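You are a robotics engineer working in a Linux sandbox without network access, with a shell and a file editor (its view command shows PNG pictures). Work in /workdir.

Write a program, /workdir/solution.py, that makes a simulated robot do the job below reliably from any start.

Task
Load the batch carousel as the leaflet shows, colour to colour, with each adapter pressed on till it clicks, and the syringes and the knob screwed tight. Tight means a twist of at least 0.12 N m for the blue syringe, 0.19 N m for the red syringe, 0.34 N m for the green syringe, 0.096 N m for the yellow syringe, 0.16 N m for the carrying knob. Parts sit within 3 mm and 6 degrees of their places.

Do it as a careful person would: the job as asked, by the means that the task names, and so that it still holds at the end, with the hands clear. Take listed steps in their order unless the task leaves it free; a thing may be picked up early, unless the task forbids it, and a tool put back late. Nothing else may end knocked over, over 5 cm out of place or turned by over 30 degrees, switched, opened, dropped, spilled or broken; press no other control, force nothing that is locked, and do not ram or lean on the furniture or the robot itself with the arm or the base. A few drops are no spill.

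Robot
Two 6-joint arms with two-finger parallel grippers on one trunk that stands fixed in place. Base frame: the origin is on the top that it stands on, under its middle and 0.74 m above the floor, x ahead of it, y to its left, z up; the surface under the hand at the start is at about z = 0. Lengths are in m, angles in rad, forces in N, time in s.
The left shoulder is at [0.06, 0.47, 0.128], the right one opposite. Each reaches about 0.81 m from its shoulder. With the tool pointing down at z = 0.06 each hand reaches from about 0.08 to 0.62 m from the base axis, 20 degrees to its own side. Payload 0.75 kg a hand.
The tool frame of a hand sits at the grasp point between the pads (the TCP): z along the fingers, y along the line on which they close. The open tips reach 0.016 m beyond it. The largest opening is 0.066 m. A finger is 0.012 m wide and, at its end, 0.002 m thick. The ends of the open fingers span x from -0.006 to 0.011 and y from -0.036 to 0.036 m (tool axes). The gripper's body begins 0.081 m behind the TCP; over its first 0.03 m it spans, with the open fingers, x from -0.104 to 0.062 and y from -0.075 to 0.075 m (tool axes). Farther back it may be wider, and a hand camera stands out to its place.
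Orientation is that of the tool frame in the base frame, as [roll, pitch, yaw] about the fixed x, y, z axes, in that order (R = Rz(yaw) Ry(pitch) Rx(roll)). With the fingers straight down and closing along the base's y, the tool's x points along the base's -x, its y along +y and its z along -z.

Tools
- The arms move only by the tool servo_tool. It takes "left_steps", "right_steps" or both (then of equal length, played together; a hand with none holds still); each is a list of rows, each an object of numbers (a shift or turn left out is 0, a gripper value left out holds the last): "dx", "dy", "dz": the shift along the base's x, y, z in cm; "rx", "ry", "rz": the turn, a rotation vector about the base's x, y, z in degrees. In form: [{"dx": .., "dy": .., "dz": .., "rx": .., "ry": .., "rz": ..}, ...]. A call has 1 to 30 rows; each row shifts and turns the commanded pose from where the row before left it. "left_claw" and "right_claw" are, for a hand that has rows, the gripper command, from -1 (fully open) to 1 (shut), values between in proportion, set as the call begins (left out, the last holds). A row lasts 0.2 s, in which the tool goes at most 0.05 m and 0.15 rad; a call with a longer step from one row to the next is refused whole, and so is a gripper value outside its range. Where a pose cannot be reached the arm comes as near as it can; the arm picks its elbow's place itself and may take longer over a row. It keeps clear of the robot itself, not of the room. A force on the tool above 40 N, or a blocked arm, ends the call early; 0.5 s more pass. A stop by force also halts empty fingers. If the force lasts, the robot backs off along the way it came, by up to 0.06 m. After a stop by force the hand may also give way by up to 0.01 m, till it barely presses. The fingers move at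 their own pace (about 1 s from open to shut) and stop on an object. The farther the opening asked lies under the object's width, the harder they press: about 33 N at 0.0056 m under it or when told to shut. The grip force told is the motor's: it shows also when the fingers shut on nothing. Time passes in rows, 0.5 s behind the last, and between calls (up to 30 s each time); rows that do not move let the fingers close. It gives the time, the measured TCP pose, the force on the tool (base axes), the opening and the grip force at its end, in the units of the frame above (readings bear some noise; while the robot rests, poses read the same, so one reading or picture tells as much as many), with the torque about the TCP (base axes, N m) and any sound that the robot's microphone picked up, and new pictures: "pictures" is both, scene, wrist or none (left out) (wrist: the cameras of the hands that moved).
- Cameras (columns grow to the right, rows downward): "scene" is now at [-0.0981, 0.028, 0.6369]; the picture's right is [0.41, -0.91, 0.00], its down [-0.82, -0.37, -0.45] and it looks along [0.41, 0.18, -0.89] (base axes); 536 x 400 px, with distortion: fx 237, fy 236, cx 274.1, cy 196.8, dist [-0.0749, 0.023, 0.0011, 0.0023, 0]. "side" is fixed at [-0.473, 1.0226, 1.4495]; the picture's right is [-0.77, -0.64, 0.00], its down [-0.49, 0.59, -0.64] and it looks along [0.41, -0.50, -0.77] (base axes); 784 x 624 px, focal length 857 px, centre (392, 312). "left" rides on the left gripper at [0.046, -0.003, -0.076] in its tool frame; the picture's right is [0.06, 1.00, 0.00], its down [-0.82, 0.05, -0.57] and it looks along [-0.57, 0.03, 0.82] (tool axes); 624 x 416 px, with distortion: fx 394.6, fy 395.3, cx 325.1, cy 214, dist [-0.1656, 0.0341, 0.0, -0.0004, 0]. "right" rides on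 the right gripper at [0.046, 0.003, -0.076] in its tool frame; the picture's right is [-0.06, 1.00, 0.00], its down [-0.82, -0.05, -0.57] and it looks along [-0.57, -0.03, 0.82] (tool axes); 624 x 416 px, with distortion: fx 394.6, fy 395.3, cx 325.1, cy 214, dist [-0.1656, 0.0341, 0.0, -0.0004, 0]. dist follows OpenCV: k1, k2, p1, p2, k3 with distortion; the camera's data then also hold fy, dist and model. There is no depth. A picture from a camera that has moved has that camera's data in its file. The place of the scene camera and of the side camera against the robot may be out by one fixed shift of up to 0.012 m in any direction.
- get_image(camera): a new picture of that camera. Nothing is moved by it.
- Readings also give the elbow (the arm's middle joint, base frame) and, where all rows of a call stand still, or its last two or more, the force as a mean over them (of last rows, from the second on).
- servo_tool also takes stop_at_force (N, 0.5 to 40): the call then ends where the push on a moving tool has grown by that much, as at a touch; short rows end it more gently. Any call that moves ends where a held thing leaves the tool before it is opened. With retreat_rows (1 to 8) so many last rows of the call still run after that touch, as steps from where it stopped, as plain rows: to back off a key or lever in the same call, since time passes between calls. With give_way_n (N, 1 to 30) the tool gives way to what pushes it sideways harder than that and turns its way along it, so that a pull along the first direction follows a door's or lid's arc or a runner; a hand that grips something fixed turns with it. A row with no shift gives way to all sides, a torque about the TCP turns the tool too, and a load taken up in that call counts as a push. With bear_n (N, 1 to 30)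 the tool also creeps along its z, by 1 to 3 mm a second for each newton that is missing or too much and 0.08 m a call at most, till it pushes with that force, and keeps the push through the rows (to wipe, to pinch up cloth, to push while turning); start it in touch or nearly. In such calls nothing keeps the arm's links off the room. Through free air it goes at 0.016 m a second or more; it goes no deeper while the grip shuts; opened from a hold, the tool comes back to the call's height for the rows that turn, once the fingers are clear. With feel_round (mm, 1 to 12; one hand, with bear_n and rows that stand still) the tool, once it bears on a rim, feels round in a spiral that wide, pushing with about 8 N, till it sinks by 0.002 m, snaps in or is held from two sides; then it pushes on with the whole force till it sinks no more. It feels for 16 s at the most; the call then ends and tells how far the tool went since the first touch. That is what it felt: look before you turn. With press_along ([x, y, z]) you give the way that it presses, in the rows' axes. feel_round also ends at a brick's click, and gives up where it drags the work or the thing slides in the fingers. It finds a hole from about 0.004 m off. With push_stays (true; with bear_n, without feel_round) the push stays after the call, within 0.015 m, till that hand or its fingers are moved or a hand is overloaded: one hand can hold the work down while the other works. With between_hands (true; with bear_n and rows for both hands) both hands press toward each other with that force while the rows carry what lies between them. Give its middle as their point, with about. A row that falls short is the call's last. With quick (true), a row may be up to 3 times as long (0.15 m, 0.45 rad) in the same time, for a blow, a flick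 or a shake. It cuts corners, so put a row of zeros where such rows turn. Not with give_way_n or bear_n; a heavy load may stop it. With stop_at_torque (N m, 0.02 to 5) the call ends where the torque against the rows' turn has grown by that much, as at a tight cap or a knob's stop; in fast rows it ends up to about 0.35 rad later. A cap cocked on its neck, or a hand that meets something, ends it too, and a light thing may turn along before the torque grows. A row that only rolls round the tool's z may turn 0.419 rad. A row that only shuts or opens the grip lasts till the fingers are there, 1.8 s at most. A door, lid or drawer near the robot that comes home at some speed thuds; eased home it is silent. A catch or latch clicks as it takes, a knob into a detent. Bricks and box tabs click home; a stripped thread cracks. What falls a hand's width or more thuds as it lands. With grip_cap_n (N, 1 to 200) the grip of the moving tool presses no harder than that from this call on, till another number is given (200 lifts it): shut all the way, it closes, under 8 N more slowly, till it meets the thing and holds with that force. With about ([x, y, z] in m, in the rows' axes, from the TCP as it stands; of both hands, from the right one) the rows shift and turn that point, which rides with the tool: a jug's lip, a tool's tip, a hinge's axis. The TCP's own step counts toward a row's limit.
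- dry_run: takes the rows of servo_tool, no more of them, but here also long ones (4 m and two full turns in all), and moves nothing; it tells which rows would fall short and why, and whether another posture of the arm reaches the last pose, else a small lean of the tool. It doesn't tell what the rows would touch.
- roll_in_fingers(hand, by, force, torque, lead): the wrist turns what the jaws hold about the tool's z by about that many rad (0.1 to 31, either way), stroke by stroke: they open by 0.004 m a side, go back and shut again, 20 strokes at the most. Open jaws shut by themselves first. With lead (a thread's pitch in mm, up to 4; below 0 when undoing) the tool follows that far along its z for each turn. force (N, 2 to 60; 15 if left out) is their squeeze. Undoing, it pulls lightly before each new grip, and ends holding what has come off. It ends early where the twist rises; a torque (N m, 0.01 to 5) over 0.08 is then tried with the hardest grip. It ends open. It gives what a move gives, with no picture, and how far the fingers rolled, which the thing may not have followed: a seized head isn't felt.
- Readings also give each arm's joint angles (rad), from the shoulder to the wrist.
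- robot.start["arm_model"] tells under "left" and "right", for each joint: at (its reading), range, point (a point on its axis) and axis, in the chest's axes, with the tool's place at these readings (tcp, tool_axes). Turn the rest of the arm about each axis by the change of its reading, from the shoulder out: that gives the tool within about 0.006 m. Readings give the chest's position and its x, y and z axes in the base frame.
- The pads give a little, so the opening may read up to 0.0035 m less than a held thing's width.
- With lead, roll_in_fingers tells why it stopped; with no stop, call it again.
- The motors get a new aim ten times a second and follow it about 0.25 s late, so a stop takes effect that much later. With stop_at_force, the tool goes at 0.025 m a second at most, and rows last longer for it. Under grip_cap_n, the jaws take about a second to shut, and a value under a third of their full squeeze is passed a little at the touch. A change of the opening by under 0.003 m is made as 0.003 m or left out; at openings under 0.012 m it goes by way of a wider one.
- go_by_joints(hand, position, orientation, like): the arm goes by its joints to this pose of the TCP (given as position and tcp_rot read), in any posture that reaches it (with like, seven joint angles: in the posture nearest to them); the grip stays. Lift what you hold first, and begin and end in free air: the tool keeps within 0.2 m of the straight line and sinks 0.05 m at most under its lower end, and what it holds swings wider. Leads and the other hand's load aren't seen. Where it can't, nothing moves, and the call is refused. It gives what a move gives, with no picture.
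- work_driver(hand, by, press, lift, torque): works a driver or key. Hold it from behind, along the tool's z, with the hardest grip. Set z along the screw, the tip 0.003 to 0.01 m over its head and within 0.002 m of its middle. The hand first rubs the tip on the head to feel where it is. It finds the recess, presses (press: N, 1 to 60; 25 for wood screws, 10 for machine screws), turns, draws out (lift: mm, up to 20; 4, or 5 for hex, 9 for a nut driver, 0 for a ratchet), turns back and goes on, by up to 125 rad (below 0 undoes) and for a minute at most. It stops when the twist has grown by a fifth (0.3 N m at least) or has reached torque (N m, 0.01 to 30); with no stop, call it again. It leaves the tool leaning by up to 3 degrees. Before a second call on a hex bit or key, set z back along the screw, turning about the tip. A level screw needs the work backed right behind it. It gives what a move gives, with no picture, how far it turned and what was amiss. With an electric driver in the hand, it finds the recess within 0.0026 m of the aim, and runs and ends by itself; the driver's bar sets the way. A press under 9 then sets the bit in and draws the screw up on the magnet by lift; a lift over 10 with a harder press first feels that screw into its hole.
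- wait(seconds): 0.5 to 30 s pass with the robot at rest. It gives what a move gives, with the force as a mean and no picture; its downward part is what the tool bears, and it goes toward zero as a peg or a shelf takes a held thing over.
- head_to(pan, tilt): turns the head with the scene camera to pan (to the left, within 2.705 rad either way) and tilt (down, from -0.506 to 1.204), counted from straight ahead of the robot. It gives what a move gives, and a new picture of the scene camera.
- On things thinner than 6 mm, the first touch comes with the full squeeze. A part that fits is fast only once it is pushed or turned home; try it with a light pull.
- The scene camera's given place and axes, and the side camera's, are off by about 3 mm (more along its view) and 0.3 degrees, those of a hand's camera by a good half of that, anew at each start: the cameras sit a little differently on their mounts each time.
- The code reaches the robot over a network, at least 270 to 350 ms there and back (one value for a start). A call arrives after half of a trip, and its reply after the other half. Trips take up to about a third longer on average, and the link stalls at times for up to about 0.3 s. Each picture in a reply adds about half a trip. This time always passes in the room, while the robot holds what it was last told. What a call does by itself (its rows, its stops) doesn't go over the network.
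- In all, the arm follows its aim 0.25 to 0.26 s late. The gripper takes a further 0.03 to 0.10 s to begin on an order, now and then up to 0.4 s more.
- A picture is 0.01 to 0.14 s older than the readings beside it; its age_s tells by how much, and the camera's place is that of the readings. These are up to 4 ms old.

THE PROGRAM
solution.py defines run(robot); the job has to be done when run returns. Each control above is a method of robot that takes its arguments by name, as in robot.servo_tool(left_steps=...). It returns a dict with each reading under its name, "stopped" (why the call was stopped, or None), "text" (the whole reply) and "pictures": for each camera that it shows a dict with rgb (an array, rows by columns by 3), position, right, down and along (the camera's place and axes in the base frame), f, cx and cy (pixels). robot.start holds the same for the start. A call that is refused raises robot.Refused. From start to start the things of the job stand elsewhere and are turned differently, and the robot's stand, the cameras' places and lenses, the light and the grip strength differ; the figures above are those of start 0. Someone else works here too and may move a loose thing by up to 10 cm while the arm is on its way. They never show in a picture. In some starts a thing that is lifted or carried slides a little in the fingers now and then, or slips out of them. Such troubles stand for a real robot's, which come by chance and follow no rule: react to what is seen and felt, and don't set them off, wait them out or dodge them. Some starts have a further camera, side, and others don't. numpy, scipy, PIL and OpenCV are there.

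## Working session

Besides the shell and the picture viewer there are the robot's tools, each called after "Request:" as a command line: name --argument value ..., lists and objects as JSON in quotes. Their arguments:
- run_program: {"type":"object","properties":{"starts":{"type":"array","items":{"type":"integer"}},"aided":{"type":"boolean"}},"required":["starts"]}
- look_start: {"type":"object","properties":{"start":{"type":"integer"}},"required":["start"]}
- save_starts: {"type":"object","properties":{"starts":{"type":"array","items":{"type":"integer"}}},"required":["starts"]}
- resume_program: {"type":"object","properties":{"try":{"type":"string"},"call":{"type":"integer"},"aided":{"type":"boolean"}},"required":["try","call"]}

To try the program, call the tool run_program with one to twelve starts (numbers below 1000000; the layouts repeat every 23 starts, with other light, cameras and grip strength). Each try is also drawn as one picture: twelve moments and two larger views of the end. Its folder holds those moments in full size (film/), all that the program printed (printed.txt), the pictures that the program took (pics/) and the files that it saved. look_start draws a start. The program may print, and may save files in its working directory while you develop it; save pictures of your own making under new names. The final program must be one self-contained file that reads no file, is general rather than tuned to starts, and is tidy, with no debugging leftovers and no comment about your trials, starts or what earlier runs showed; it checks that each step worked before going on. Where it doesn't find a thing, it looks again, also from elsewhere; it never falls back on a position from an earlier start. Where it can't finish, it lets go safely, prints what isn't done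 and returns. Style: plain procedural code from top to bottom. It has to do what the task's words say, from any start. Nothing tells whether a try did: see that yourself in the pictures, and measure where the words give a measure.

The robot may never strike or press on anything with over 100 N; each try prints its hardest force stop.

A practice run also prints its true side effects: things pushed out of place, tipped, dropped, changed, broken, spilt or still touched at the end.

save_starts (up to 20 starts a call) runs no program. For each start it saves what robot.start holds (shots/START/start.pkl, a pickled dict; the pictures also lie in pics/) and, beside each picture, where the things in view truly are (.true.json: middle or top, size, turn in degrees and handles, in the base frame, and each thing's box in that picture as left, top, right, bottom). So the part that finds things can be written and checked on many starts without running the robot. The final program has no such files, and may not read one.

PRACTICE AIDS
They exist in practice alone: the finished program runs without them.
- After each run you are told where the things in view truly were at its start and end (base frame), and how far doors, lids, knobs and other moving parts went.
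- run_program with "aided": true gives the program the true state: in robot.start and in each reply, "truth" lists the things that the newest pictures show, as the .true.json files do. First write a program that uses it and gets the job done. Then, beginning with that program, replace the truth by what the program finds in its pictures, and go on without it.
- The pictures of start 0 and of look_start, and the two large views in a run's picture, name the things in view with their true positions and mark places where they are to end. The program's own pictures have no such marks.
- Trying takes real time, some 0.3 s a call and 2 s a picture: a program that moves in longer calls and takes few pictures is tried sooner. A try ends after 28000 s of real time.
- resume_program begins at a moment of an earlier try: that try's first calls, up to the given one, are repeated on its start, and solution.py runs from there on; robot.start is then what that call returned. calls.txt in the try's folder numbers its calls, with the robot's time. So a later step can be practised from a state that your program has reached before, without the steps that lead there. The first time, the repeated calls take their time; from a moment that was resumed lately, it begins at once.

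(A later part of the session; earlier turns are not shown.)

```bash
cd /workdir; cat src/p9_job.py
```

```text
# ---------------------------------------------------------------- putting parts in place

HOST = {"vial": "cup", "adapter": "vial", "syringe": "adapter", "stack": "cup"}
WRIST_END = 2.9


def same_colour(part, *kinds):
    return [mate for mate in state["parts"] if mate["colour"] == part["colour"] and mate["kind"] in kinds]


def bodies_at(part, pose):
    return placed(pose, bodies_of(part["kind"], part["colour"]))


def height_over_seat(part):
    return (inv(seat_of(part)) @ pose_of(part))[2, 3]


def seating_pose(part, wrist):
    """The tool pose that has a held part in place, with the last joint at about that angle."""
    T = seat_of(part) @ part["grip"]
    for _ in range(3):
        turn = rot_z(wrap(joints_for("left", T)[5] - wrist))
        T = seat_of(part) @ frame(turn) @ inv(seat_of(part)) @ T
    return T


def held_straight(part):
    """Whether a part lies along the tool's z, so that rolling the wrist turns it on the spot."""
    pose = inv(part["grip"])
    return slant(pose) < 0.07 and length(apply(pose, [[0, 0, 0], UP * TOP_GRIP[part["kind"]][0]])[:, :2]).max() < 0.004


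def plan_seat(part):
    """The angle of the last joint with which the left hand best puts its load in place, or None."""
    kind, room = part["kind"], surroundings()
    if kind in SIDE_GRIPS and not held_straight(part):
        return None
    if kind in ("knob", "syringe"):
        return -WRIST_END
    if slant(inv(part["grip"])) > np.radians(35):
        return None
    shape = hand_shape(width("left") + 0.014)

    def surcharge(wrist):
        T = seating_pose(part, wrist)
        poses = [T, raised(T, ENTRY[kind] + 0.03), backed(T, STAND_OFF)]
        outward = unit(seat_of(part)[:2, 3] - state["carousel"][:2, 3])
        return hardship("left", poses, shape, room, 0, 0.012, NOWHERE) + 0.1 * (1 - T[:2, 0] @ outward)

    plan = cheapest([(0, wrist) for wrist in np.arange(-2.6, 2.7, 0.2)], surcharge, 1.5)
    return plan and plan[0]


def fetch(part):
    """Gets a part into the left hand so that it can be put in place."""
    for _ in range(7):
        if not part["hand"]:
            pick_up(part)
        look_at_load(part)
        if part["hand"] == "left" and plan_seat(part) is not None:
            return
        from_top = slant(inv(part["grip"])) < 0.6
        if not (part["kind"] in SIDE_GRIPS and from_top == (part["hand"] == "left") and hand_over(part)):
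            set_down(part)
    raise Trouble(f"the {part['name']} could not be gripped as needed")


def follow_carousel(view):
    """Fits the carousel and what is on it anew to a picture; tells whether it was found about where it stood."""
    carousel, spread = state["carousel"], [0.003, 0.003, 0, 0, 0, 0.05]
    bodies = CAROUSEL + [body for part in state["parts"] if part["seated"]
                         for body in bodies_at(part, inv(carousel) @ seat_of(part))]
    held = [body for part in state["parts"] if part["hand"] for body in bodies_at(part, pose_of(part))]
    fits = [fit_pose(view, bodies, carousel, carousel, spread, held, FAR[1:])]
    if fits[0][1] < 0.7:
        shifted = shifted_onto(view, bodies, carousel, carousel[:3, 3] + UP * 0.024, 60)[0]
        fits.append(fit_pose(view, bodies, shifted, shifted, spread, held, FAR))
    pose, quality, count = max(fits, key=lambda fit: fit[1])
    print("   carousel", show(six(inv(carousel) @ pose))[[0, 1, 5]].round(1), [float(round(fit[1], 2)) for fit in fits], count)  #DBG
    if quality > 0.5 and count > 150:
        state["carousel"] = pose
    return quality > 0.5


def expect_carousel(view):
    """Follows the carousel in a picture; where it is gone, notes that it has to be looked for."""
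    state["carousel lost"] = not follow_carousel(view)
    if state["carousel lost"]:
        raise Trouble("the carousel is not where it stood")


def mouth(view, part):
    """The middle of what takes a part. That has some play in its own place, so it is measured in a picture."""
    seat = seat_of(part)
    for host in same_colour(part, HOST.get(part["kind"])):
        pose, quality, count = fit_pose(view, bodies_of(host["kind"], host["colour"]), seat_of(host), seat,
                                        [0.0005, 0.0005, 0.001, 0, 0, 0], known_bodies(host), NEAR)
        print("   host", show(six(inv(seat_of(host)) @ pose))[:3].round(1), round(quality, 2), count)  #DBG
        if quality > 0.6 and count > 30:
            return seat[:3, 3] + pose[:3, 3] - seat_of(host)[:3, 3]
    return seat[:3, 3]


def lower_into_place(part, height):
    """Carries a part over its place, feels that it enters, and lowers it to be at that height over its seat."""
    wrist, entry = plan_seat(part), ENTRY[part["kind"]]
    if wrist is None:
        raise Trouble(f"the {part['name']} cannot be put in place as it is held")
    step_aside("right")
    travel_to("left", raised(seating_pose(part, wrist), entry + 0.03))
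    view = look_at_load(part)
    expect_carousel(view)
    if plan_seat(part) is None:
        raise Trouble(f"the {part['name']} has slid in the fingers")
    T, foot = seating_pose(part, wrist), apply(inv(part["grip"]), part["foot"])
    over = moved(T, (mouth(view, part) - apply(T, foot)) * [1, 1, 0])
    go_straight("left", raised(over, entry + 0.005), within=0.0008, tip=foot)
    go_straight("left", raised(tool("left"), entry - 0.006 - height_over_seat(part)), speed=0.03)
    print("   entered", ((apply(inv(seat_of(part)) @ tool("left"), foot) - part["foot"] * UP) * 1000).round(1), state["reading"]["left_contact_force"], state["heard"])  #DBG
    if height_over_seat(part) > entry - 0.002:
        raise Trouble(f"the {part['name']} stands on the rim")
    go_straight("left", raised(T, height), speed=0.03)
    print("   lowered", (inv(seat_of(part)) @ pose_of(part))[:3, 3].round(4) * 1000, state["reading"]["left_contact_force"], state["heard"], state["robot"].n)  #DBG


def line_up(part):
    """Brings a part that bears on its place upright over it, at the height that it has."""
    for _ in range(3):
        T = raised(seating_pose(part, joints("left")[5]), height_over_seat(part))
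        print("   line", show(six(inv(seat_of(part)) @ pose_of(part)))[:3].round(1), np.degrees(lean_of(pose_of(part))).round(1), state["reading"]["left_contact_force"])  #DBG
        if off_by("left", T) < 0.0016:
            break
        go_straight("left", T, speed=0.03)


def sits_right(view, part):
    """Whether a picture shows a part in its place; where it shows the part askew, that pose is noted."""
    follow_carousel(view)
    kind, colour, seat, others = part["kind"], part["colour"], seat_of(part), known_bodies(part)
    near = fit_pose(view, bodies_of(kind, colour), seat, seat, [0.002] * 3 + [0.02, 0.02, 0], others, NEAR)
    askew = fit_pose(view, bodies_of(kind, colour), seat, seat, [0.005] * 3 + [0.12, 0.12, 0], others, FAR)
    pose, quality, count = askew if askew[1] > near[1] + 0.1 and askew[2] > 30 else near
    miss = six(inv(seat) @ pose)
    print("   seated", part["name"], show(miss).round(1), round(near[1], 2), round(askew[1], 2), count, round(share_painted(view, kind, colour, pose, others), 2))  #DBG
    if quality < 0.6 or (count < 30 and share_painted(view, kind, colour, pose, others) < 0.7):
        return False
    part["pose"] = pose
    return length(miss[:2]) < 0.0035 and abs(miss[2]) < 0.0045 and lean_of(pose) < 0.075


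def confirm(part):
    """Looks at a part on the carousel from several sides; unless it is seen in its place, it counts as loose again."""
    if not any(sits_right(view, part) for view in look_at(middle_of(part["kind"], seat_of(part)), 3, ["left"])):
        part.update(seated=part["kind"] == "knob", done=False)
        raise Trouble(f"the {part['name']} does not sit right")


def leave_in_place(part):
    """Lines a part up in its place, lets go and looks whether it sits right."""
    look_at_load(part)
    if height_over_seat(part) > 0.0035:
        raise Trouble(f"the {part['name']} did not go home")
    line_up(part)
    part.update(hand=None, seated=True, pose=seat_of(part))
    let_go("left")
    set_fingers("left", OPENING)
    tag("seated " + part["name"])  #DBG
    if not sits_right(snap("left"), part):
        confirm(part)


# ---------------------------------------------------------------- screwing

TIGHT = {"blue": 0.12, "red": 0.19, "green": 0.34, "yellow": 0.096, None: 0.16}
WRIST_FRICTION = 0.055


def twist():
    """The torque with which the left wrist's motor screws, as a mean of some readings."""
    torques = [ask("wait", seconds=0.5)["left_ft_torque"] for _ in range(2)]
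    return -np.mean(torques, axis=0) @ told_pose("left")[:3, 2]


def knob_grip(knob):
    """The tool pose that is centred on the knob on its stud, with the wrist wound back."""
    T = raised(seat_of(knob), 0.003) @ grip_at(TOP_GRIP["knob"][0], 0, 0)
    return spun(T, -WRIST_END - joints_for("left", T)[5])


def new_stroke_on_knob(knob):
    """Lets go of the knob, winds the wrist back and grips again. Off centre, the hand would drag the carousel."""
    set_fingers("left", WIDE + 0.008)
    turn_wrist(-WRIST_END)
    tag("stroke")  #DBG
    expect_carousel(snap("left"))
    go_straight("left", knob_grip(knob), speed=0.05, within=0.0008)
    if not closes_on("left", TOP_GRIP["knob"][1]):
        lose(knob)
        raise Trouble("the knob is not on its stud")
    go_straight("left", raised(tool("left"), -0.0025), speed=0.03)
    print("   stroke", state["reading"]["left_contact_force"], width("left"))  #DBG


def new_stroke_on_syringe(stack):
    """While the right hand holds the adapter, the left lets go, winds back by half a turn and grips again."""
    pose = pose_of(stack)
    take("right", stack, pose)
    set_fingers("left", WIDE)
    turn_wrist(joints("left")[5] - np.pi)
    grasp("left", stack, pose, FLANGE)


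def screw_tight(part, new_stroke):
    """Screws a part on till it bottoms, and then in small steps till the twist is well over what is asked."""
    for _ in range(10):
        if turn_wrist(WRIST_END, 0.07, stop_at_torque=0.08):
            break
        new_stroke(part)
    else:
        raise Trouble(f"the {part['name']} does not get tight")
    print("   bottomed", _, np.degrees(joints("left")[5]).round(), state["robot"].n)  #DBG
    if joints("left")[5] > WRIST_END - 0.8:
        new_stroke(part)
    needed, twists = TIGHT[part["colour"]] + WRIST_FRICTION, [0.0]
    while twists[-1] < 1.2 * needed + 0.065 and len(twists) < 28:
        turn_wrist(aimed("left")[5] + 0.028, 0.015)
        twists.append(twist())
    print("   twists", np.round(twists, 2).tolist(), width("left"), width("right"), state["heard"], state["robot"].n)  #DBG
    if max(twists) < needed + 0.04:
        raise Trouble(f"the {part['name']} slips before it is tight")
    part["fast"] = True


def start_thread(part):
    """Screws a syringe nearly home on its adapter and lifts it; the adapter and the vial have to come along."""
    lower_into_place(part, 0.0)
    line_up(part)
    turn_wrist(WRIST_END, 0.1)
    print("   threaded", (inv(seat_of(part)) @ pose_of(part))[:3, 3].round(4) * 1000, state["reading"]["left_contact_force"], state["robot"].n)  #DBG
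    below = same_colour(part, "vial", "adapter")
    state["parts"] = [kept for kept in state["parts"] if not any(kept is joined for joined in below)]
    part["kind"] = "stack"
    T = seating_pose(part, joints("left")[5])
    go_straight("left", raised(T, 0.004), speed=0.03, within=0.0015)
    go_straight("left", raised(T, ENTRY["stack"] + 0.025), speed=0.04)
    tag("lifted " + part["name"])  #DBG
    view, bodies = snap("left"), bodies_of("stack", part["colour"])
    along, behind = (fit_pose(view, bodies[1:], pose, pose, [0.001] * 3 + [0.01] * 3,
                              placed(pose_of(part), bodies[:1]) + known_bodies(part), NEAR)[1]
                     for pose in (pose_of(part), seat_of(part)))
    print("   lifted", round(along, 2), round(behind, 2))  #DBG
    if behind > along:
        part["kind"] = "syringe"
        state["parts"] += below
        raise Trouble(f"the {part['name']}'s thread did not catch")


def tighten_in_the_air(stack):
    """A vial would turn in its cup, so the right hand holds the adapter while the left tightens the syringe."""
    skirt, depth = SEAT["adapter"] - SEAT["syringe"] + 0.007, (0.007, 0.008, 0.005, -0.003)[stack["failures"] % 4]
    grips = [grip_at(skirt, np.pi / 2, spin, depth) for spin in angles(15)]
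    if meet(stack, grips, 0.05) is None or not closes_on("right", TOP_GRIP["adapter"][1]):
        raise Trouble(f"the right hand did not get hold of the {stack['colour']} adapter")
    screw_tight(stack, new_stroke_on_syringe)
    let_go("right")


# ---------------------------------------------------------------- the job

MOST_FAILURES = 8


def load_knob(knob):
    if knob["seated"]:
        set_fingers("left", OPENING)
        travel_to("left", raised(knob_grip(knob), STAND_OFF))
    else:
        fetch(knob)
        lower_into_place(knob, 0.004)
        knob.update(hand=None, seated=True)
    new_stroke_on_knob(knob)
    screw_tight(knob, new_stroke_on_knob)
    let_go("left")
    confirm(knob)


def load_cup_or_vial(part):
    fetch(part)
    lower_into_place(part, -0.002)
    leave_in_place(part)


def load_adapter(adapter):
    fetch(adapter)
    state["heard"] = ""
    lower_into_place(adapter, -0.001)
    for _ in range(5):
        if state["heard"] or adapter["fast"]:
            break
        line_up(adapter)
        go_straight("left", raised(tool("left"), -0.003), speed=0.03)
        print("   press", round(height_over_seat(adapter) * 1000, 1), state["reading"]["left_contact_force"], state["heard"])  #DBG
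    if not (state["heard"] or adapter["fast"]):
        raise Trouble(f"the {adapter['name']} did not click")
    adapter["fast"] = True
    leave_in_place(adapter)


def load_syringe(part):
    fetch(part)
    if part["kind"] == "syringe":
        start_thread(part)
    if not part["fast"]:
        tighten_in_the_air(part)
        fetch(part)
    measure_foot(part)
    lower_into_place(part, -0.003)
    leave_in_place(part)


STEPS = {"knob": load_knob, "cup": load_cup_or_vial, "vial": load_cup_or_vial, "adapter": load_adapter,
         "syringe": load_syringe}


def get_clear(hand):
    """Brings a hand out of close quarters: an empty one lets go and backs off, a loaded one rises."""
    part = load_of(hand)
    if clearance(hand, [joints(hand)], hand_shape(width(hand), part), surroundings(), 0.01)[0] > 0.02:
        return
    if part:
        go_straight(hand, raised(tool(hand), 0.04), speed=0.05)
    else:
        let_go(hand, 0.05)


def find_carousel_again():
    for hand in SHOULDER:
        step_aside(hand)
    state["carousel"] = next(carousel_from_head(), state["carousel"])
    state["carousel lost"] = False


def attempt(action, *arguments):
    """Does something that may not work out; tells whether it did."""
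    try:
        action(*arguments)
    except Trouble as trouble:
        print(trouble)
        state["troubles"].append(f'{state["robot"].n} {trouble}')  #DBG
        return False
    return True


def recover():
    """After a failed step: notes what has been dropped, and brings both hands into free air."""
    ask("wait", seconds=1.0)
    for part in state["parts"]:
        if part["hand"] and width(part["hand"]) < part["width"] - 0.006:
            lose(part)
    for hand in sorted(SHOULDER, key=lambda hand: load_of(hand) is not None):
        attempt(get_clear, hand)
    if state["carousel lost"]:
        attempt(find_carousel_again)


def do_step(step):
    """Loads all parts of one step of the leaflet, the far places first; one that fails gets more tries."""
    earlier = list(STEPS)[:list(STEPS).index(step)]
    queue = [part for part in state["parts"] if part["name"].endswith(step) and not part["done"]
             and part["failures"] < MOST_FAILURES and all(mate["done"] for mate in same_colour(part, *earlier))]
    queue.sort(key=lambda part: -length(seat_of(part)[:3, 3] - SHOULDER["left"]))
    while queue:
        part = queue.pop(0)
        print(part["name"], state["robot"].n, round(state["reading"]["time"]))  #DBG
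        keep()  #DBG
        part["done"] = attempt(STEPS[step], part)
        if part["done"]:
            continue
        recover()
        part["failures"] += 1
        if part["failures"] < MOST_FAILURES:
            queue.insert(0 if part["hand"] or part["kind"] == "stack" else len(queue), part)
        elif part["hand"]:
            set_down(part)


def look_over():
    """Checks that the knob and the stacks still sit right; one that does not is no longer done."""
    doubtful = [part for part in state["parts"] if part["done"] and part["kind"] in ("knob", "stack")]
    for view in look_at(state["carousel"][:3, 3] + UP * 0.1, 2, ["left"]):
        doubtful = [part for part in doubtful if not sits_right(view, part)]
    for part in doubtful:
        attempt(confirm, part)


def get_ready():
    """Calibrates both hands on the carousel and finds the parts."""
    for hand in ("right", "left"):
        T = told_pose(hand)
        state["aim"][hand] = frame(swing(T[:3, 2], -UP) @ T[:3, :3], T[:3, 3])
        follow(hand, joint_line(joints(hand), aside(hand)))
    for pose in carousel_from_head():
        state["carousel"] = pose
        if calibrate("left") and calibrate("right"):
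            break
    else:
        raise Trouble("the carousel is nowhere to be seen")
    survey()
    print("missing", [p["name"] for p in state["parts"] if p["pose"] is None], "sockets", len(state["sockets"]))  #DBG


def load_carousel():
    for _ in range(3):
        for step in STEPS:
            do_step(step)
        look_over()
        if all(part["done"] or part["failures"] >= MOST_FAILURES for part in state["parts"]):
            break


def put_away(hand):
    """Sets down what a hand still holds, and takes the open hand aside."""
    if load_of(hand):
        set_down(load_of(hand))
    step_aside(hand)
    set_fingers(hand, OPENING)


def run(robot):
    state.update({"robot": robot, "heard": "", "aim": {}, "mounts": {hand: [] for hand in SHOULDER},
                  "errors": {hand: np.zeros(15) for hand in SHOULDER}, "carousel": frame(), "carousel lost": False,
                  "sockets": [], "upright": np.zeros((0, 3)),
                  "parts": [new_part("knob")] + [new_part(kind, colour) for kind in list(STEPS)[1:] for colour in COLOURS]})
    note_readings(robot.start)
    if attempt(get_ready) and not attempt(load_carousel):
        recover()
    for hand in SHOULDER:
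        attempt(put_away, hand)
    left_over = [part["name"] for part in state["parts"] if not part["done"]]
    print("Not done: " + ", ".join(left_over) if left_over else "The carousel is loaded.")
```

```bash
cd /workdir; cat dev/lib.py dev/dbg.py dev/whole.py dev/ed.py; ls dev runs | head -100
```

```text
import sys,glob; sys.path.insert(0,'/workdir/dev')
from dbg import *
import builtins,traceback
for _f in sorted(glob.glob('/workdir/src/p[1-9]*.py')): exec(compile(open(_f).read(),_f,'exec'))
job_run=run; del run
def mounts(L):
    state.setdefault('heard',''); note_readings(L[0][3]); state['mount']={h:inv(told_pose(h))@make_view(pic(L[0][3],h))['pose'] for h in SHOULDER}
def view_of(r,h,errors=None,opening=.066):
    v=make_view(pic(r,h))
    if h=='scene': return v
    errors=np.zeros(15) if errors is None else errors
    v['mount']=state['mount'][h]; v['joints']=backward(h,v['pose']@inv(v['mount']))
    v['pose']=camera_pose(h,v,errors); v['in_tool']=small(errors[9:])@v['mount']; v['free']=distance_from_fingers(v,opening)
    return v
def draw(view,bodies,use=None,sc=2,im=None,col=(255,0,255)):
    if im is None: im=cv2.resize(np.clip(view['image'],0,255).astype(np.uint8)[:,:,::-1],None,fx=sc,fy=sc,interpolation=cv2.INTER_CUBIC).copy()
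    if bodies:
        for p in edges(view,bodies,use or len(bodies))['pixels']:
            cv2.circle(im,(int(((p[0]+.5)*sc-.5)*16),int(((p[1]+.5)*sc-.5)*16)),12,col,-1,cv2.LINE_AA,4)
    return im
def tag(t):
    if 'robot' in state: state['robot'].tag=t
def keep(): pickle.dump({k:v for k,v in state.items() if k not in('robot','log')},open(f'state_{state["robot"].n}.pkl','wb'))
def resume(robot,p):
    state.update(pickle.load(open('/workdir/runs/'+p+'.pkl','rb'))); state['robot']=Spy(robot); state['robot'].n=int(p.split('_')[-1]); state['troubles']=[]
def named(n): return next(p for p in state['parts'] if p['name']==n)
def print(*a,**k):
    if isinstance(state.get('robot'),Spy): 
        with open('dbg.txt','a') as f: builtins.print(*a,**k,file=f)
    else: builtins.print(*a,**k)
def summary():
    builtins.print('left over',[p['name'] for p in state['parts'] if not p['done']],'cpu',round(time.process_time()),'troubles',[t[:90] for t in state['troubles']])
_attempt=attempt
def attempt(*a):
    if len(state["troubles"])>state.get("most",10): raise KeyError("too many troubles")
    return _attempt(*a)
def whole(robot):
    state['troubles']=[]
    try: job_run(Spy(robot))
    except Exception: builtins.print(traceback.format_exc()[-900:])
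    summary()
def rest(robot,p):
    resume(robot,p)
    try:
        load_carousel()
        for h in SHOULDER: attempt(put_away,h)
    except Exception: builtins.print(traceback.format_exc()[-900:])
    summary()
import pickle,os,time,json,numpy as np,cv2
np.set_printoptions(precision=2,suppress=True,linewidth=200)
class Spy:
    def __init__(s,robot):
        s.r=robot; s.start=robot.start; s.Refused=robot.Refused; s.n=0; s.f=open('log.pkl','wb'); s.tag=''; s.keep('start',{},robot.start)
    def keep(s,name,k,r):
        r=dict(r)
        if r.get('pictures'): r['pictures']={c:dict(p,rgb=cv2.imencode('.png',p['rgb'],[cv2.IMWRITE_PNG_COMPRESSION,1])[1]) for c,p in r['pictures'].items()}
        pickle.dump((name,s.tag,k,r),s.f); s.f.flush()
    def __getattr__(s,name):
        def f(**k):
            r=getattr(s.r,name)(**k); s.n+=1; s.keep(name,k,r); return r
        return f
def load(path):
    L=[]; f=open(path if path.endswith('.pkl') else path+'/log.pkl','rb')
    while True:
        try: L.append(pickle.load(f))
        except Exception: break
    return L
def pic(r,c):
    p=r['pictures'][c]; return dict(p,rgb=cv2.imdecode(p['rgb'],1)) if p['rgb'].ndim<3 else p
def show(x): return np.r_[x[:3]*1000,np.degrees(x[3:])]
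import sys; sys.path.insert(0,'/workdir/dev')
from lib import *
def run(robot): whole(robot)
def sub(f,a,b,n=1):
    s=open('/workdir/src/'+f).read(); assert s.count(a)>=1,(f,a); assert n==0 or s.count(a)==n,(f,a,s.count(a)); open('/workdir/src/'+f,'w').write(s.replace(a,b))
def block(f,start,end,new):
    s=open('/workdir/src/'+f).read(); i=s.index(start); j=s.index(end,i+1) if end else len(s); open('/workdir/src/'+f,'w').write(s[:i]+new+s[j:])
dev:
__pycache__
a1.py
a10.py
a11.py
a12.py
a13.py
a14.py
a15.py
a16.py
a17.py
a18.py
a19.py
a2.py
a20.py
a21.py
a22.py
a23.py
a3.pkl
a3.py
a4.pkl
a4.py
a5.py
a6.py
a7.pkl
a7.py
a8.py
a9.pkl
a9.py
b1.py
b2.py
b3.py
b4.py
b5.py
bundle.py
crop.py
dbg.py
drv.py
e1.py
ed.py
grid.py
kin0.py
kin1.py
lay.py
lg.py
lib.py
mont.py
sv.py
t1.py
t10.py
t11.py
t12.py
t13.py
t14.py
t2.py
t20.py
t21.py
t22.py
t23.py
t24.py
t3.py
t4.py
t5.py
t6.py
t7.py
t8.py
t9.py
tr.py
vis0.py
whole.py
x1.py
xbase.py

runs:
003_start7
004_start2
005_start2
005_start25
006_start10
006_start17
006_start28
006_start5
007_start17
008_start17
009_start17
010_start17
011_start17
012_start17
013_start17
014_start17
015_start0
015_start1
015_start11
015_start12
015_start13
015_start14
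015_start15
015_start3
015_start4
015_start6
```

```bash
cd /workdir; ls -la --time-style=full-iso runs/035_start16 | head -50; ls runs/035_start16/pics | wc -l; ls -l --time-style=full-iso runs/035_start16/pics | awk 'NR%40==2{print $7,$9}'; df -h /workdir | tail -1; free -m; uptime
```

```text
total 140904
drwxr-xr-x  4 agent agent      4096 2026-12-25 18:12:08.637962599 +0000 .
drwxr-xr-x 65 agent agent      4096 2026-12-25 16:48:38.721751289 +0000 ..
-rw-r--r--  1 agent agent     30340 1970-01-01 00:00:00.000000000 +0000 calls.txt
-rw-r--r--  1 agent agent     22051 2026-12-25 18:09:54.834013451 +0000 dbg.txt
drwxr-xr-x  2 agent agent      4096 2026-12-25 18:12:08.389962588 +0000 film
-rw-r--r--  1 agent agent   1414509 1970-01-01 00:00:00.000000000 +0000 film.png
-rw-r--r--  1 agent agent 140167100 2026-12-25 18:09:54.469956940 +0000 log.pkl
drwxr-xr-x  2 agent agent     28672 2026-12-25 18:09:54.442564221 +0000 pics
-rw-r--r--  1 agent agent      1470 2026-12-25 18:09:54.834013451 +0000 printed.txt
-rw-r--r--  1 agent agent        93 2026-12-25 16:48:38.730433233 +0000 solution.py
-rw-r--r--  1 agent agent    116929 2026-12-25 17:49:51.967801745 +0000 state_1084.pkl
-rw-r--r--  1 agent agent    117892 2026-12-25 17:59:12.481929862 +0000 state_1190.pkl
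-rw-r--r--  1 agent agent     95456 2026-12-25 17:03:25.510269607 +0000 state_218.pkl
-rw-r--r--  1 agent agent     96082 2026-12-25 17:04:37.303303997 +0000 state_258.pkl
-rw-r--r--  1 agent agent     96907 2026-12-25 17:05:29.754858393 +0000 state_280.pkl
-rw-r--r--  1 agent agent     97555 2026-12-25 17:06:39.295559373 +0000 state_309.pkl
-rw-r--r--  1 agent agent     98180 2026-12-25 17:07:49.819203445 +0000 state_336.pkl
-rw-r--r--  1 agent agent     99007 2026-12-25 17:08:58.053750660 +0000 state_359.pkl
-rw-r--r--  1 agent agent     99654 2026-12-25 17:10:29.655004448 +0000 state_387.pkl
-rw-r--r--  1 agent agent    100297 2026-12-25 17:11:48.869680747 +0000 state_413.pkl
-rw-r--r--  1 agent agent    101088 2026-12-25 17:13:20.277813778 +0000 state_444.pkl
-rw-r--r--  1 agent agent    101828 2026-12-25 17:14:39.990871452 +0000 state_472.pkl
-rw-r--r--  1 agent agent    103620 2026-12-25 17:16:53.894903218 +0000 state_522.pkl
-rw-r--r--  1 agent agent    105449 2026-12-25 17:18:46.229422196 +0000 state_571.pkl
-rw-r--r--  1 agent agent    107292 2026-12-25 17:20:51.287640424 +0000 state_620.pkl
-rw-r--r--  1 agent agent    109127 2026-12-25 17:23:09.614108273 +0000 state_669.pkl
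-rw-r--r--  1 agent agent     92725 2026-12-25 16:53:03.808200831 +0000 state_67.pkl
-rw-r--r--  1 agent agent    110963 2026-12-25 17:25:26.430992792 +0000 state_718.pkl
-rw-r--r--  1 agent agent    112792 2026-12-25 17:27:51.301850517 +0000 state_767.pkl
-rw-r--r--  1 agent agent    113583 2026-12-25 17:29:35.938734044 +0000 state_798.pkl
-rw-r--r--  1 agent agent    114229 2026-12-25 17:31:32.500360295 +0000 state_829.pkl
-rw-r--r--  1 agent agent    114874 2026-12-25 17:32:40.705869930 +0000 state_851.pkl
-rw-r--r--  1 agent agent    115543 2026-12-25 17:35:02.798069762 +0000 state_889.pkl
-rw-r--r--  1 agent agent    115971 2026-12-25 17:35:45.755288617 +0000 state_900.pkl
738
00:00:00.000000000 000_left.json
00:00:00.000000000 049_left.json
00:00:00.000000000 1013_left.json
00:00:00.000000000 1149_left.json
00:00:00.000000000 1234_right.json
00:00:00.000000000 131_left.json
00:00:00.000000000 182_left.json
00:00:00.000000000 326_left.json
00:00:00.000000000 408_left.json
00:00:00.000000000 493_left.json
00:00:00.000000000 546_left.json
00:00:00.000000000 590_left.json
00:00:00.000000000 635_left.json
00:00:00.000000000 679_left.json
00:00:00.000000000 721_right.json
00:00:00.000000000 765_right.json
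00:00:00.000000000 808_left.json
00:00:00.000000000 890_left.json
00:00:00.000000000 967_left.json
/dev/vda        252G  3.5G   78G   5% /
               total        used        free      shared  buff/cache   available
Mem:            3984         309        3719          13         159        3674
Swap:              0           0           0
 18:13:25 up  8:37,  0 users,  load average: 0.03, 0.03, 0.00
```

```bash
cd /workdir; cut -c1-170 runs/035_start16/dbg.txt | head -330
```

```text
calibrated left 7 0.61 1.6
calibrated right 4 0.2 2.7
missing [] sockets 4
knob 67 183
   see knob [-9.3  0.6  0.3] 14.8 84.0 0.26 78
   found knob [ 126. -135.   14.] 84.0 0.55
   see knob [-2.5  8.9 -0.2] 14.1 84.0 0.22 86
   found knob [ 126. -135.   14.] 83.0 0.83
   see knob [-0.3 -0.2 -0.8] 13.1 84.0 0.89 158
   pick right cost 0.27 slant 6.0 open 32 91
   see knob [ 0.1 -0.2  2.6] 15.7 83.0 0.9 250
   held [ 0.3 -0.4 -0.9 -0.   0.   0.4] 0.91 0.94 264 width 0.0154 32.9
   meet [221. -44. 178.] [111.  31.] 0.28 100
   held [ 0.  -0.  -0.2 -0.   0.3  0. ] 0.89 0.88 254 width 0.0154 32.7
   air [ 0.3  1.6  0.5  0.8 -0.5  0. ] 0.73 115
   air [0.  0.3 0.  1.2 0.1 0. ] 0.71 160
   held [ 0.5 -0.6 -0.2 -0.1 -0.2 -0. ] 0.9 0.91 133 width 0.0278 32.8
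   held [ 0.  -0.1 -0.1 -0.1 -0.3 -0. ] 0.81 0.85 117 width 0.0278 32.7
   carousel [-0.2 -0.2 -0. ] [0.9] 379
   entered [-0.4  0.3  9. ] [-0.9, 1.1, -0.2] 
   lowered [0.7 0.3 6.1] [0.0, 0.0, 4.8]  124
   carousel [0.2 0.1 0. ] [0.74] 733
   stroke [0.3, -0.3, 6.2] 0.0278
   carousel [-0.1 -0.   0.2] [0.73] 712
   stroke [1.1, -0.7, 4.9] 0.0281
   carousel [-0.1 -0.   0. ] [0.73] 716
   errs [0.9 1.8 0.9 1.  0.3]
   stroke [0.8, 0.5, 2.9] 0.0281
   carousel [-0.3  0.1  0. ] [0.76] 704
   stroke [-0.4, 1.4, 3.8] 0.0281
   carousel [ 0.1  0.1 -0. ] [0.78] 711
   stroke [-1.2, 1.8, 6.3] 0.0284
   carousel [ 0.  -0.1  0. ] [0.84] 712
   stroke [3.9, -3.5, 3.9] 0.0284
   carousel [-0.5  0.1  0.3] [0.92] 701
   stroke [-2.8, 4.8, 1.8] 0.0287
   bottomed 6 -8.0 204
   twists [0.0, 0.03, 0.31, 0.34] 0.0287 0.0296  213
   carousel [-0.2 -0.2 -0.1] [0.98] 660
   seated knob [ 0.1 -0.1 -1.6  0.   0.  -0. ] 1.0 1.0 52 0.0
green cup 218 624
   see green cup [ 0.1 -0.2 -0.7] 12.2 0.0 1.0 115
   pick left cost 0.59 slant 15.0 open 56 235
   see green cup [0.1 0.  0.2] 12.5 0.0 1.0 157
   held [-0.7  0.6 -0.1  0.  -0.6  0. ] 1.0 1.0 124 width 0.0406 32.9
   detour left 3 0.45 [22. 15.]
   held [-0.1 -0.   0.1  0.1 -0.2  0. ] 1.0 0.99 100 width 0.0406 32.5
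   carousel [ 0.  -0.1 -0.2] [0.91] 563
   entered [0.1 0.5 1.3] [-1.0, 1.9, -2.1] 
   lowered [ 1.3  0.7 -0.5] [2.4, -2.7, 3.4]  249
   held [ 0.1 -0.  -0.2  0.   0.   0. ] 1.0 1.0 32 width 0.0406 32.0
   line [ 0.7  0.3 -0.4] 0.4 [2.4, -2.7, 3.4]
   carousel [-0.1 -0.1  0.2] [0.92] 797
   seated green cup [0. 0. 0. 0. 0. 0.] 0.0 0.0 0 0.98
   carousel [-0.   0.2  0. ] [0.94] 652
   seated green cup [ 0.  0.  0.  0.  0. -0.] 0.0 0.0 0 0.99
   carousel [ 0.3  0.  -0. ] [0.98] 305
   seated green cup [ 0.3 -0.2  0.   0.   0.  -0. ] 1.0 1.0 17 0.97
yellow cup 258 682
   see yellow cup [-0.9 -0.1 -0.6] 12.4 0.0 1.0 134
   pick left cost 0.04 slant 0.0 open 56 260
   see yellow cup [ 0.4 -0.1  0.1] 12.5 0.0 0.99 193
   held [ 0.1  0.4 -0.3  0.  -0.1  0. ] 0.99 0.98 195 width 0.0397 33.3
   detour left 3 0.45 [36. 29.]
   held [-0.   0.1 -0.  -0.  -0.  -0. ] 0.98 0.97 170 width 0.0397 33.2
   carousel [-0.4  0.3  0. ] [0.87] 598
   entered [-0.  -0.1  2.8] [0.6, 1.4, -1.0] 
   lowered [ 1.4  0.3 -0.1] [2.4, -2.6, 3.4]  275
   held [ 0.1  0.  -0.1 -0.  -0.1 -0. ] 0.98 1.0 84 width 0.0397 33.2
   line [ 0.9  0.1 -0. ] 0.5 [2.4, -2.6, 3.4]
   carousel [ 0.1 -0.1 -0.1] [0.87] 731
   seated yellow cup [ 1.   0.2 -0.3  0.1  0.1 -0. ] 1.0 1.0 26 1.0
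red cup 280 724
   see red cup [ 0.5  1.7 -0.7] 12.3 0.0 0.99 132
   pick left cost 0.03 slant 0.0 open 56 284
   see red cup [ 0.3 -0.   0.2] 12.5 0.0 1.0 193
   held [-0.7  0.  -0.2  0.  -0.1  0. ] 1.0 1.0 149 width 0.0406 32.9
   detour left 3 0.54 [148.  29.]
   held [-0.  0. -0.  0.  0. -0.] 0.98 0.98 110 width 0.0406 32.8
   carousel [ 0.8 -0.2  0.1] [0.86] 540
   errs [1.1 1.  1.3 1.2 1.1 2.4 0.7]
   entered [0.8 0.3 1.9] [-1.4, 1.7, -2.5] 
   lowered [-0.5  0.4 -0.3] [-2.4, 0.6, -0.2]  304
   held [ 0.1 -0.  -0.   0.  -0.1 -0. ] 1.0 1.0 85 width 0.0406 33.2
   line [-0.8 -0.1 -0.1] 0.2 [-2.4, 0.6, -0.2]
   carousel [-0.5  0.1  0.2] [0.9] 715
   seated red cup [-0.4 -0.4 -0.8 -0.1  0.1 -0. ] 1.0 1.0 30 1.0
blue cup 309 783
   see blue cup [ 0.2 -0.3 -0.5] 12.5 0.0 1.0 112
   pick left cost 0.48 slant 15.0 open 56 311
   see blue cup [ 0.  -0.3  0.4] 12.9 0.0 1.0 154
   held [ 0.  -0.2 -0.1 -0.2 -0.5 -0. ] 0.96 0.99 105 width 0.0409 32.8
   detour left 3 0.3 [18. 14.]
   held [-0.1  0.   0.3  0.  -0.1  0. ] 0.99 1.0 75 width 0.0409 32.6
   carousel [ 0.1  0.2 -0.1] [0.86] 408
   entered [0.3 0.3 2.1] [-0.2, 1.5, 0.4] 
   lowered [ 0.7  0.7 -0.6] [1.9, -2.1, 5.0]  327
   held [ 0.1 -0.  -0.1  0.   0.2  0. ] 1.0 1.0 75 width 0.0409 32.2
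   line [ 0.2  0.2 -0.5] 0.3 [1.9, -2.1, 5.0]
   carousel [ 0.3 -0.  -0. ] [0.93] 692
   seated blue cup [ 0.  0.  0. -0. -0.  0.] 0.0 0.0 0 1.0
   carousel [-0.3 -0.  -0.2] [0.96] 464
   seated blue cup [0. 0. 0. 0. 0. 0.] 0.0 0.0 0 1.0
   carousel [-0.  -0.1  0. ] [0.92] 604
   seated blue cup [ 0.2 -0.5 -0.1  0.   0.   0. ] 1.0 1.0 14 1.0
green vial 336 835
   see green vial [ 0.3 -0.2 -0.1] 19.9 0.0 0.98 103
   pick left cost 0.03 slant 0.0 open 44 338
   see green vial [-0.2  0.2  0.3] 20.2 0.0 0.99 150
   held [-0.3 -0.3 -0.5  0.2 -0.2 -0. ] 1.0 1.0 151 width 0.0284 33.0
   held [ 0.   0.  -0.1  0.1 -0.1 -0. ] 0.83 0.83 190 width 0.0284 33.0
   carousel [0.3 0.3 0.5] [0.87] 335
   host [ 0. -0.  0.] 0.0 0
   entered [ 1.   0.9 15. ] [-0.7, 0.8, -2.5] 
   lowered [-0.2  0.8  0.9] [2.3, -2.3, 3.7]  354
   held [-0.1 -0.1 -0.  -0.1 -0.2 -0. ] 0.98 0.97 88 width 0.0284 32.9
   line [-0.7  0.3  0.8] 0.3 [2.3, -2.3, 3.7]
   carousel [-0.4 -0.4 -0.2] [0.84] 664
   seated green vial [-0.4 -1.   0.1 -1.5 -0.   0. ] 1.0 1.0 90 0.0
yellow vial 359 880
   see yellow vial [-0.5  0.2  0.7] 20.7 0.0 0.94 102
   pick left cost 0.05 slant 0.0 open 44 361
   see yellow vial [0.3 0.2 0.2] 20.8 0.0 0.93 149
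   held [-0.6 -0.8 -0.1  0.4 -0.2 -0. ] 0.95 0.94 166 width 0.0284 32.7
   detour left 3 0.27 [143.  29.]
   held [-0.   0.  -0.1 -0.1 -0.2 -0. ] 0.94 0.94 203 width 0.0284 33.1
   carousel [-0.2  0.1 -0.3] [0.83] 325
   host [ 0. -0.  0.] 0.0 0
   errs [2.9 3.6 1.  2.7 0.9 1.9 0.7]
   entered [-0.9  0.1 13.7] [-3.0, 5.6, -2.9] 
   lowered [1.9 0.9 1.1] [2.5, -4.9, 6.0]  382
   held [-0.1  0.   0.   0.  -0.2 -0. ] 0.93 0.94 88 width 0.0284 32.8
   line [1.6 1.  1. ] 0.8 [2.5, -4.9, 6.0]
   carousel [ 0.3 -0.1  0.1] [0.73] 740
   seated yellow vial [1.4 1.1 0.6 0.5 0.3 0. ] 0.93 0.93 90 0.0
red vial 387 938
   detour left 3 0.13 [38. 41.]
   see red vial [-0.2 -0.4  0.6] 20.6 0.0 0.94 103
   pick left cost 0.02 slant 0.0 open 44 390
   see red vial [-0.1  0.1 -0.2] 20.5 0.0 0.9 153
   held [-0.1 -0.3  0.   0.2 -0.   0. ] 0.99 1.0 145 width 0.0284 32.9
   detour left 3 0.12 [39. 29.]
   held [ 0.  -0.  -0.  -0.  -0.1 -0. ] 0.92 0.92 165 width 0.0284 32.9
   carousel [ 0.2 -0.2  0.1] [0.84] 300
   host [ 0. -0.  0.] 0.0 0
   entered [ 0.1  0.3 13.6] [1.9, -0.3, -0.3] 
   lowered [0.2 0.5 1. ] [5.8, -5.3, 7.0]  408
   held [-0.1 -0.  -0.  -0.  -0.3 -0. ] 0.93 0.93 82 width 0.0284 32.5
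   line [0.3 0.2 0.8] 0.5 [5.8, -5.3, 7.0]
   carousel [ 0.2  0.1 -0.2] [0.79] 404
   seated red vial [ 1.9 -0.9  0.7 -1.  -2.1 -0. ] 0.79 1.0 37 0.0
blue vial 413 990
   detour left 3 0.12 [37. 41.]
   see blue vial [1.3 0.6 0.4] 20.4 0.0 1.0 96
   pick left cost 0.08 slant 0.0 open 44 416
   see blue vial [-0.3 -0.2  0. ] 20.4 0.0 0.99 149
   held [-0.4  1.  -0.5  0.2 -0.1  0. ] 0.98 0.98 154 width 0.0284 32.8
   held [ 0.   0.  -0.   0.  -0.1  0. ] 0.92 0.92 146 width 0.0284 32.9
   carousel [ 0.8  0.2 -0.3] [0.68, 0.69] 101
   host [ 0. -0.  0.] 0.0 0
   entered [ 0.2  0.9 13.3] [0.9, -1.3, -1.0] 
   lowered [ 0.2 -1.1  0.6] [-1.7, 1.2, 0.8]  432
   held [-0.   0.  -0.1 -0.  -0.3 -0. ] 1.0 1.0 84 width 0.0284 33.0
   line [ 0.1 -1.2  0.8] 0.5 [-1.7, 1.2, 0.8]
   carousel [0.  0.7 0.1] [0.74] 215
   seated blue vial [ 0.2 -1.4 -0.1  0.3 -0.1  0. ] 1.0 1.0 17 0.0
   carousel [ 1.6 -0.3  0.7] [0.62, 0.61] 100
   seated blue vial [-0.2 -1.8  0.4  0.3 -0.1  0. ] 1.0 1.0 21 0.0
   carousel [ 0.5 -0.4 -0.1] [0.73] 118
   seated blue vial [-0.  -1.7 -0.3  0.3 -0.   0. ] 0.94 0.94 16 0.0
   carousel [-0.  -0.5  0.2] [0.8] 129
   seated blue vial [-0.3 -1.8  0.3  0.3 -0.1  0. ] 1.0 1.0 15 0.0
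the blue vial does not sit right
blue vial 444 1052
   see blue vial [-1.6  0.3  0.8] 43.8 0.0 0.97 66
   pick left cost 0.09 slant 0.0 open 44 446
   see blue vial [ 0.4 -0.  -0. ] 43.8 0.0 0.99 67
   held [-0.3  0.1 -0.1 -0.  -0.3  0. ] 0.94 0.94 122 width 0.0284 32.7
   held [ 0.  -0.  -0.1  0.1 -0.   0. ] 0.97 0.97 123 width 0.0284 32.6
   carousel [-0.6 -0.3  0.1] [0.79] 56
   host [ 0. -0.  0.] 0.0 0
   entered [ 1.1  0.9 14.4] [2.0, -1.6, -1.0] 
   lowered [0.4 1.  0.6] [-3.2, 4.1, 7.6]  460
   held [-0.1 -0.  -0.   0.  -0.2 -0. ] 1.0 1.0 76 width 0.0284 33.4
   line [0.1 0.6 0.9] 0.6 [-3.2, 4.1, 7.6]
   carousel [-0.4 -0.3  0.1] [0.72] 113
   seated blue vial [ 0.4  0.3  0.3 -0.  -0.1  0. ] 0.88 0.94 17 0.0
   carousel [-0.2 -0.1 -0.4] [0.71] 99
   seated blue vial [ 0.1  0.4  0.3  0.2 -0.  -0. ] 1.0 1.0 21 0.0
   carousel [ 0.4 -0.3 -0.1] [0.77] 117
   seated blue vial [ 0.1  0.3  0.1 -0.  -0.   0. ] 0.93 0.93 15 0.0
   carousel [ 0.2 -0.3  0.2] [0.8] 129
   seated blue vial [ 0.3  0.4  0.  -0.1  0.2  0. ] 1.0 1.0 15 0.0
the blue vial does not sit right
blue vial 472 1107
   see blue vial [ 0.6 -0.1 -0. ] 43.0 0.0 0.93 29
the blue vial is nowhere to be seen
blue vial 522 1207
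the blue vial is nowhere to be seen
blue vial 571 1306
the blue vial is nowhere to be seen
blue vial 620 1406
the blue vial is nowhere to be seen
blue vial 669 1505
the blue vial is nowhere to be seen
blue vial 718 1604
the blue vial is nowhere to be seen
green adapter 767 1703
   see green adapter [0.5 1.2 0.1] 8.1 0.0 0.97 154
   pick left cost 0.4 slant 0.0 open 42 772
   see green adapter [0.1 0.1 0.2] 8.3 0.0 0.99 202
   held [-0.3 -0.7 -0.2  0.  -0.1  0. ] 0.95 0.95 168 width 0.0278 32.8
   held [ 0.2  0.  -0.2 -0.1 -0.  -0. ] 0.91 0.92 167 width 0.0278 33.1
   carousel [ 0.5 -0.5  0.4] [0.83] 83
   host [ 0. -0. -0.] 0.82 11
   entered [0.7 1.1 7. ] [4.1, -4.0, 4.8] 
   lowered [2.  1.7 5.3] [0.6, -0.2, 8.8]  790
   line [2.  1.7 5.3] 1.0 [0.6, -0.2, 8.8]
   line [0.9 0.8 5.3] 0.1 [6.2, -5.7, 9.7]
   press 4.5 [-4.2, 3.3, 7.3] 
   line [0.5 0.6 4.5] 0.5 [-4.2, 3.3, 7.3]
   press 0.8 [-4.2, 3.8, 5.4] snap
   held [ 0.1 -0.  -0.1  0.1  0.2  0. ] 0.96 0.97 160 width 0.0278 33.0
   line [-0.4 -0.3  0.8] 0.4 [-4.2, 3.8, 5.4]
   carousel [-0.  -0.8  0.2] [0.86] 125
   seated green adapter [-0.2 -0.3  0.7  0.1 -0.  -0. ] 1.0 1.0 27 0.72
yellow adapter 798 1762
   detour left 3 0.11 [38. 49.]
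   see yellow adapter [-0.   1.   0.7] 8.7 0.0 1.0 149
   pick left cost 0.26 slant 0.0 open 42 801
   see yellow adapter [-0.  -0.4  0.4] 9.1 0.0 0.98 199
   held [-0.   0.3  0.1 -0.  -0.2  0. ] 0.96 0.96 226 width 0.0275 33.6
   held [ 0.1 -0.  -0.2  0.  -0.1  0. ] 0.99 1.0 215 width 0.0275 32.6
   carousel [-1.7 -0.2  0.1] [0.77] 74
   host [0.  0.3 0.2] 0.55 11
   errs [1.9 1.7 1.3 1.3 0.5]
   entered [0.7 0.5 7.5] [-2.3, 3.8, -0.2] 
   lowered [2.5 0.9 4.9] [-0.1, 0.5, 10.0]  822
   line [2.5 0.9 4.9] 1.0 [-0.1, 0.5, 10.0]
   line [0.7 0.7 3.2] 0.2 [-1.9, 1.9, 6.3]
   press 0.8 [4.0, -3.7, 8.9] snap
   held [ 0.   0.   0.1 -0.   0.2 -0. ] 0.95 0.95 203 width 0.0275 33.2
   line [0.3 0.5 0.7] 0.4 [4.0, -3.7, 8.9]
   carousel [ 0.4 -0.   0.6] [0.76] 147
   seated yellow adapter [ 0.6  0.2  0.7 -0.5  0.   0. ] 1.0 1.0 26 1.0
red adapter 829 1825
   see red adapter [-0.8 -3.6  0.4] 8.4 0.0 0.96 142
   pick left cost 1.03 slant 15.0 open 42 831
   see red adapter [-0.6  0.   0.6] 9.0 0.0 0.93 180
   held [-0.7  0.9  0.3  0.1 -0.1 -0. ] 0.77 0.77 194 width 0.0278 32.9
   detour left 3 0.1 [51. 28.]
   held [ 0.1 -0.   0.1  0.  -0.1 -0. ] 0.87 0.87 156 width 0.0278 33.6
   carousel [-0.8 -0.4  0.3] [0.79] 78
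   host [-0.1 -0.3  0.2] 0.75 16
   entered [-0.  -0.1  7. ] [-1.0, 0.4, 2.7] 
   lowered [1.  1.3 0.4] [0.8, 0.0, 8.8] snap 846
   held [ 0.2  0.  -0.2 -0.1  0.1  0. ] 0.92 0.91 146 width 0.0278 33.0
   line [0.7 1.  0.8] 0.5 [0.8, 0.0, 8.8]
   carousel [ 1.3 -0.1 -0.1] [0.8] 169
   seated red adapter [-0.9  0.6  0.5  0.5 -0.1  0. ] 1.0 0.95 18 0.95
green syringe 851 1865
   see green syringe [-4.8  3.3  6. ] 15.1 94.0 0.72 224
   pick right cost 1.38 slant 35.0 open 24 855
   see green syringe [-0.7 -0.7  0.5] 15.7 93.0 0.91 170
   held [-0.2 -0.5 -0.4 -0.2  0.  -0.2] 0.78 0.79 162 width 0.0154 33.1
   meet [ 279. -119.  153.] [132.  42.] 0.32 865
   held [ 0.1 -0.  -0.2  0.1  0.1  0.1] 0.75 0.75 157 width 0.0154 33.8
   air [ 2.3  2.  -0.3 -0.6 -0.8  0. ] 0.39 179
   air [ 0.5  0.2 -0.5 -2.2  0.9 -0. ] 0.44 224
   held [ 0.4 -1.6 -3.8  0.9  0.3  0. ] 0.58 0.63 161 width 0.0151 33.0
   held [ 0.   0.2 -0.  -0.1  0.1  0. ] 0.65 0.61 122 width 0.0151 33.4
   carousel [-0.1 -0.4  0.3] [0.83] 48
   host [-0.  -0.1  0.1] 0.64 11
   entered [2.6 3.8 9.5] [3.2, -3.1, 10.8] snap
the green syringe stands on the rim
green syringe 889 1956
   held [ 1.6  0.5 -3.4 -0.7 -5.5 -0. ] 0.38 0.62 100 width 0.0148 32.7
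   meet [281. -63. 237.] [87. 52.] 0.25 890
   held [-0.1 -0.2  0.1 -0.3 -0.3 -0. ] 0.66 0.68 134 width 0.0148 33.7
   air [-1.3  2.4  4.  -0.   0.1 -2.6] 0.35 257
   air [-0.4 -0.6 -4.5  0.   0.3 -0.9] 0.31 321
the right hand does not see the green syringe in the left hand
green syringe 900 1976
   held [-0.5 -0.   0.4 -0.1 -0.2 -0. ] 0.57 0.61 131 width 0.0148 33.0
   meet [282. -25. 231.] [81. 56.] 0.26 901
   held [-0.6  0.1  0.5 -0.1  0.  -0. ] 0.56 0.6 139 width 0.0148 32.8
   air [ 6.   0.8  5.4 -0.   0.   3.6] 0.61 246
   air [ 0.2 -0.4 -3.   0.  -0.1 -0.2] 0.53 323
   held [ 1.5 -0.1 -4.5 -0.   4.8 -0.3] 0.41 0.64 281 width 0.0154 32.5
   meet [235.  36. 217.] [75. 48.] 0.26 916
   held [ 0.2  0.  -0.3 -0.1  0.2 -0.2] 0.64 0.64 329 width 0.0154 33.0
   air [-0.3  1.  -3.5 -0.1 -0.5  0. ] 0.56 174
   air [ 0.3  0.1  0.2  0.  -0.1 -0. ] 0.57 222
   held [ 0.6 -0.1  0.8 -0.2  0.1  0. ] 0.68 0.68 203 width 0.0157 32.5
   held [ 0.  -0.  -0.2 -0.1 -0.1  0. ] 0.62 0.61 156 width 0.0157 33.2
   carousel [-0.1 -0.4  0.3] [0.66, 0.61] 47
   host [ 0. -0.  0.] 0.0 9
   errs [5.3 4.1 3.4 2.4 2.3 1.6 1.1]
   entered [1.6 0.2 5.4] [1.3, -1.9, 0.3] snap
   lowered [ 1.4 -0.2  5.2] [1.1, -0.9, 5.3] snap 942
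   line [ 1.4 -0.2  5.2] 0.7 [1.1, -0.9, 5.3]
   threaded [-0.4 -0.9  4.2] [-4.5, 4.6, 0.6] 944
   lifted 0.87 0.0
   meet [314.  36. 162.] [79. 64.] 0.24 950
   detour left 3 0.14 [ 18. 183.]
   held [-0.2  0.1  0.2  0.   0.2 -0. ] 0.74 0.75 292 width 0.0157 33.1
   air [ 3.9  2.2 -3.8 -0.  -1.   0.4] 0.5 407
   air [-0.8 -0.4  2.9  0.  -1.3 -0.2] 0.55 453
   bottomed 0 44.0 968
   twists [0.0, 0.22, 0.28, 0.39, 0.34, 0.33, 0.32, 0.34, 0.4, 0.43, 0.41, 0.2, 0.27, 0.32, 0.36, 0.28, 0.26, 0.39, 0.22, 0.26, 0.34, 0.36, 0.4, 0.48, 0.42, 0.57] 0.0157 
   held [-0.1 -0.2  0.2  0.3 -0.3 -0. ] 0.74 0.74 267 width 0.0157 32.9
   meet [204. -30. 186.] [65. 53.] 0.22 1046
   held [-0.1  0.   0.  -0.2  0.2  0. ] 0.75 0.75 298 width 0.0157 32.9
   foot [-0.  -0.8 -1.4 -0.3 -0.3 -0. ] 0.7 0.9 105
   foot [ 0.2 -0.7 -1.5  0.1 -0.4  0. ] 0.1 0.98 106
   foot [-0.3 -0.1 -1.9  0.2 -0.6  0. ] 0.0 0.87 115
   foot [-0.1 -0.1 -1.4  0.4 -0.2  0. ] -0.0 0.97 106
   foot at [  0.2  -0.4 -68.9]
   detour left 3 0.11 [206.  29.]
   held [ 0.2 -0.  -0.3 -0.2 -0.1  0. ] 0.77 0.77 250 width 0.0157 33.5
   carousel [-1.2 -0.4 -0. ] [0.7] 27
   host [ 0. -0.  0.] 0.0 0
   errs [2.  1.4 1.6 1.5 1.6 1.5 1.4]
   entered [ 1.1 -0.2 14.6] [6.7, -6.6, 3.2] snap
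   lowered [ 1.5 -0.1  1.9] [0.9, -0.4, 4.3] snap 1073
   held [ 0.1  0.  -0.2  0.1 -0.2  0. ] 0.76 0.75 221 width 0.0157 32.6
   line [ 0.9 -0.7  2.2] 0.5 [0.9, -0.4, 4.3]
   carousel [-0.6 -0.2  0.3] [0.53, 0.52] 66
   seated green syringe [-0.2 -0.8  0.6  0.8 -0.3  0. ] 0.58 0.58 24 0.69
   carousel [-1.4 -0.3  0.1] [0.88] 67
```

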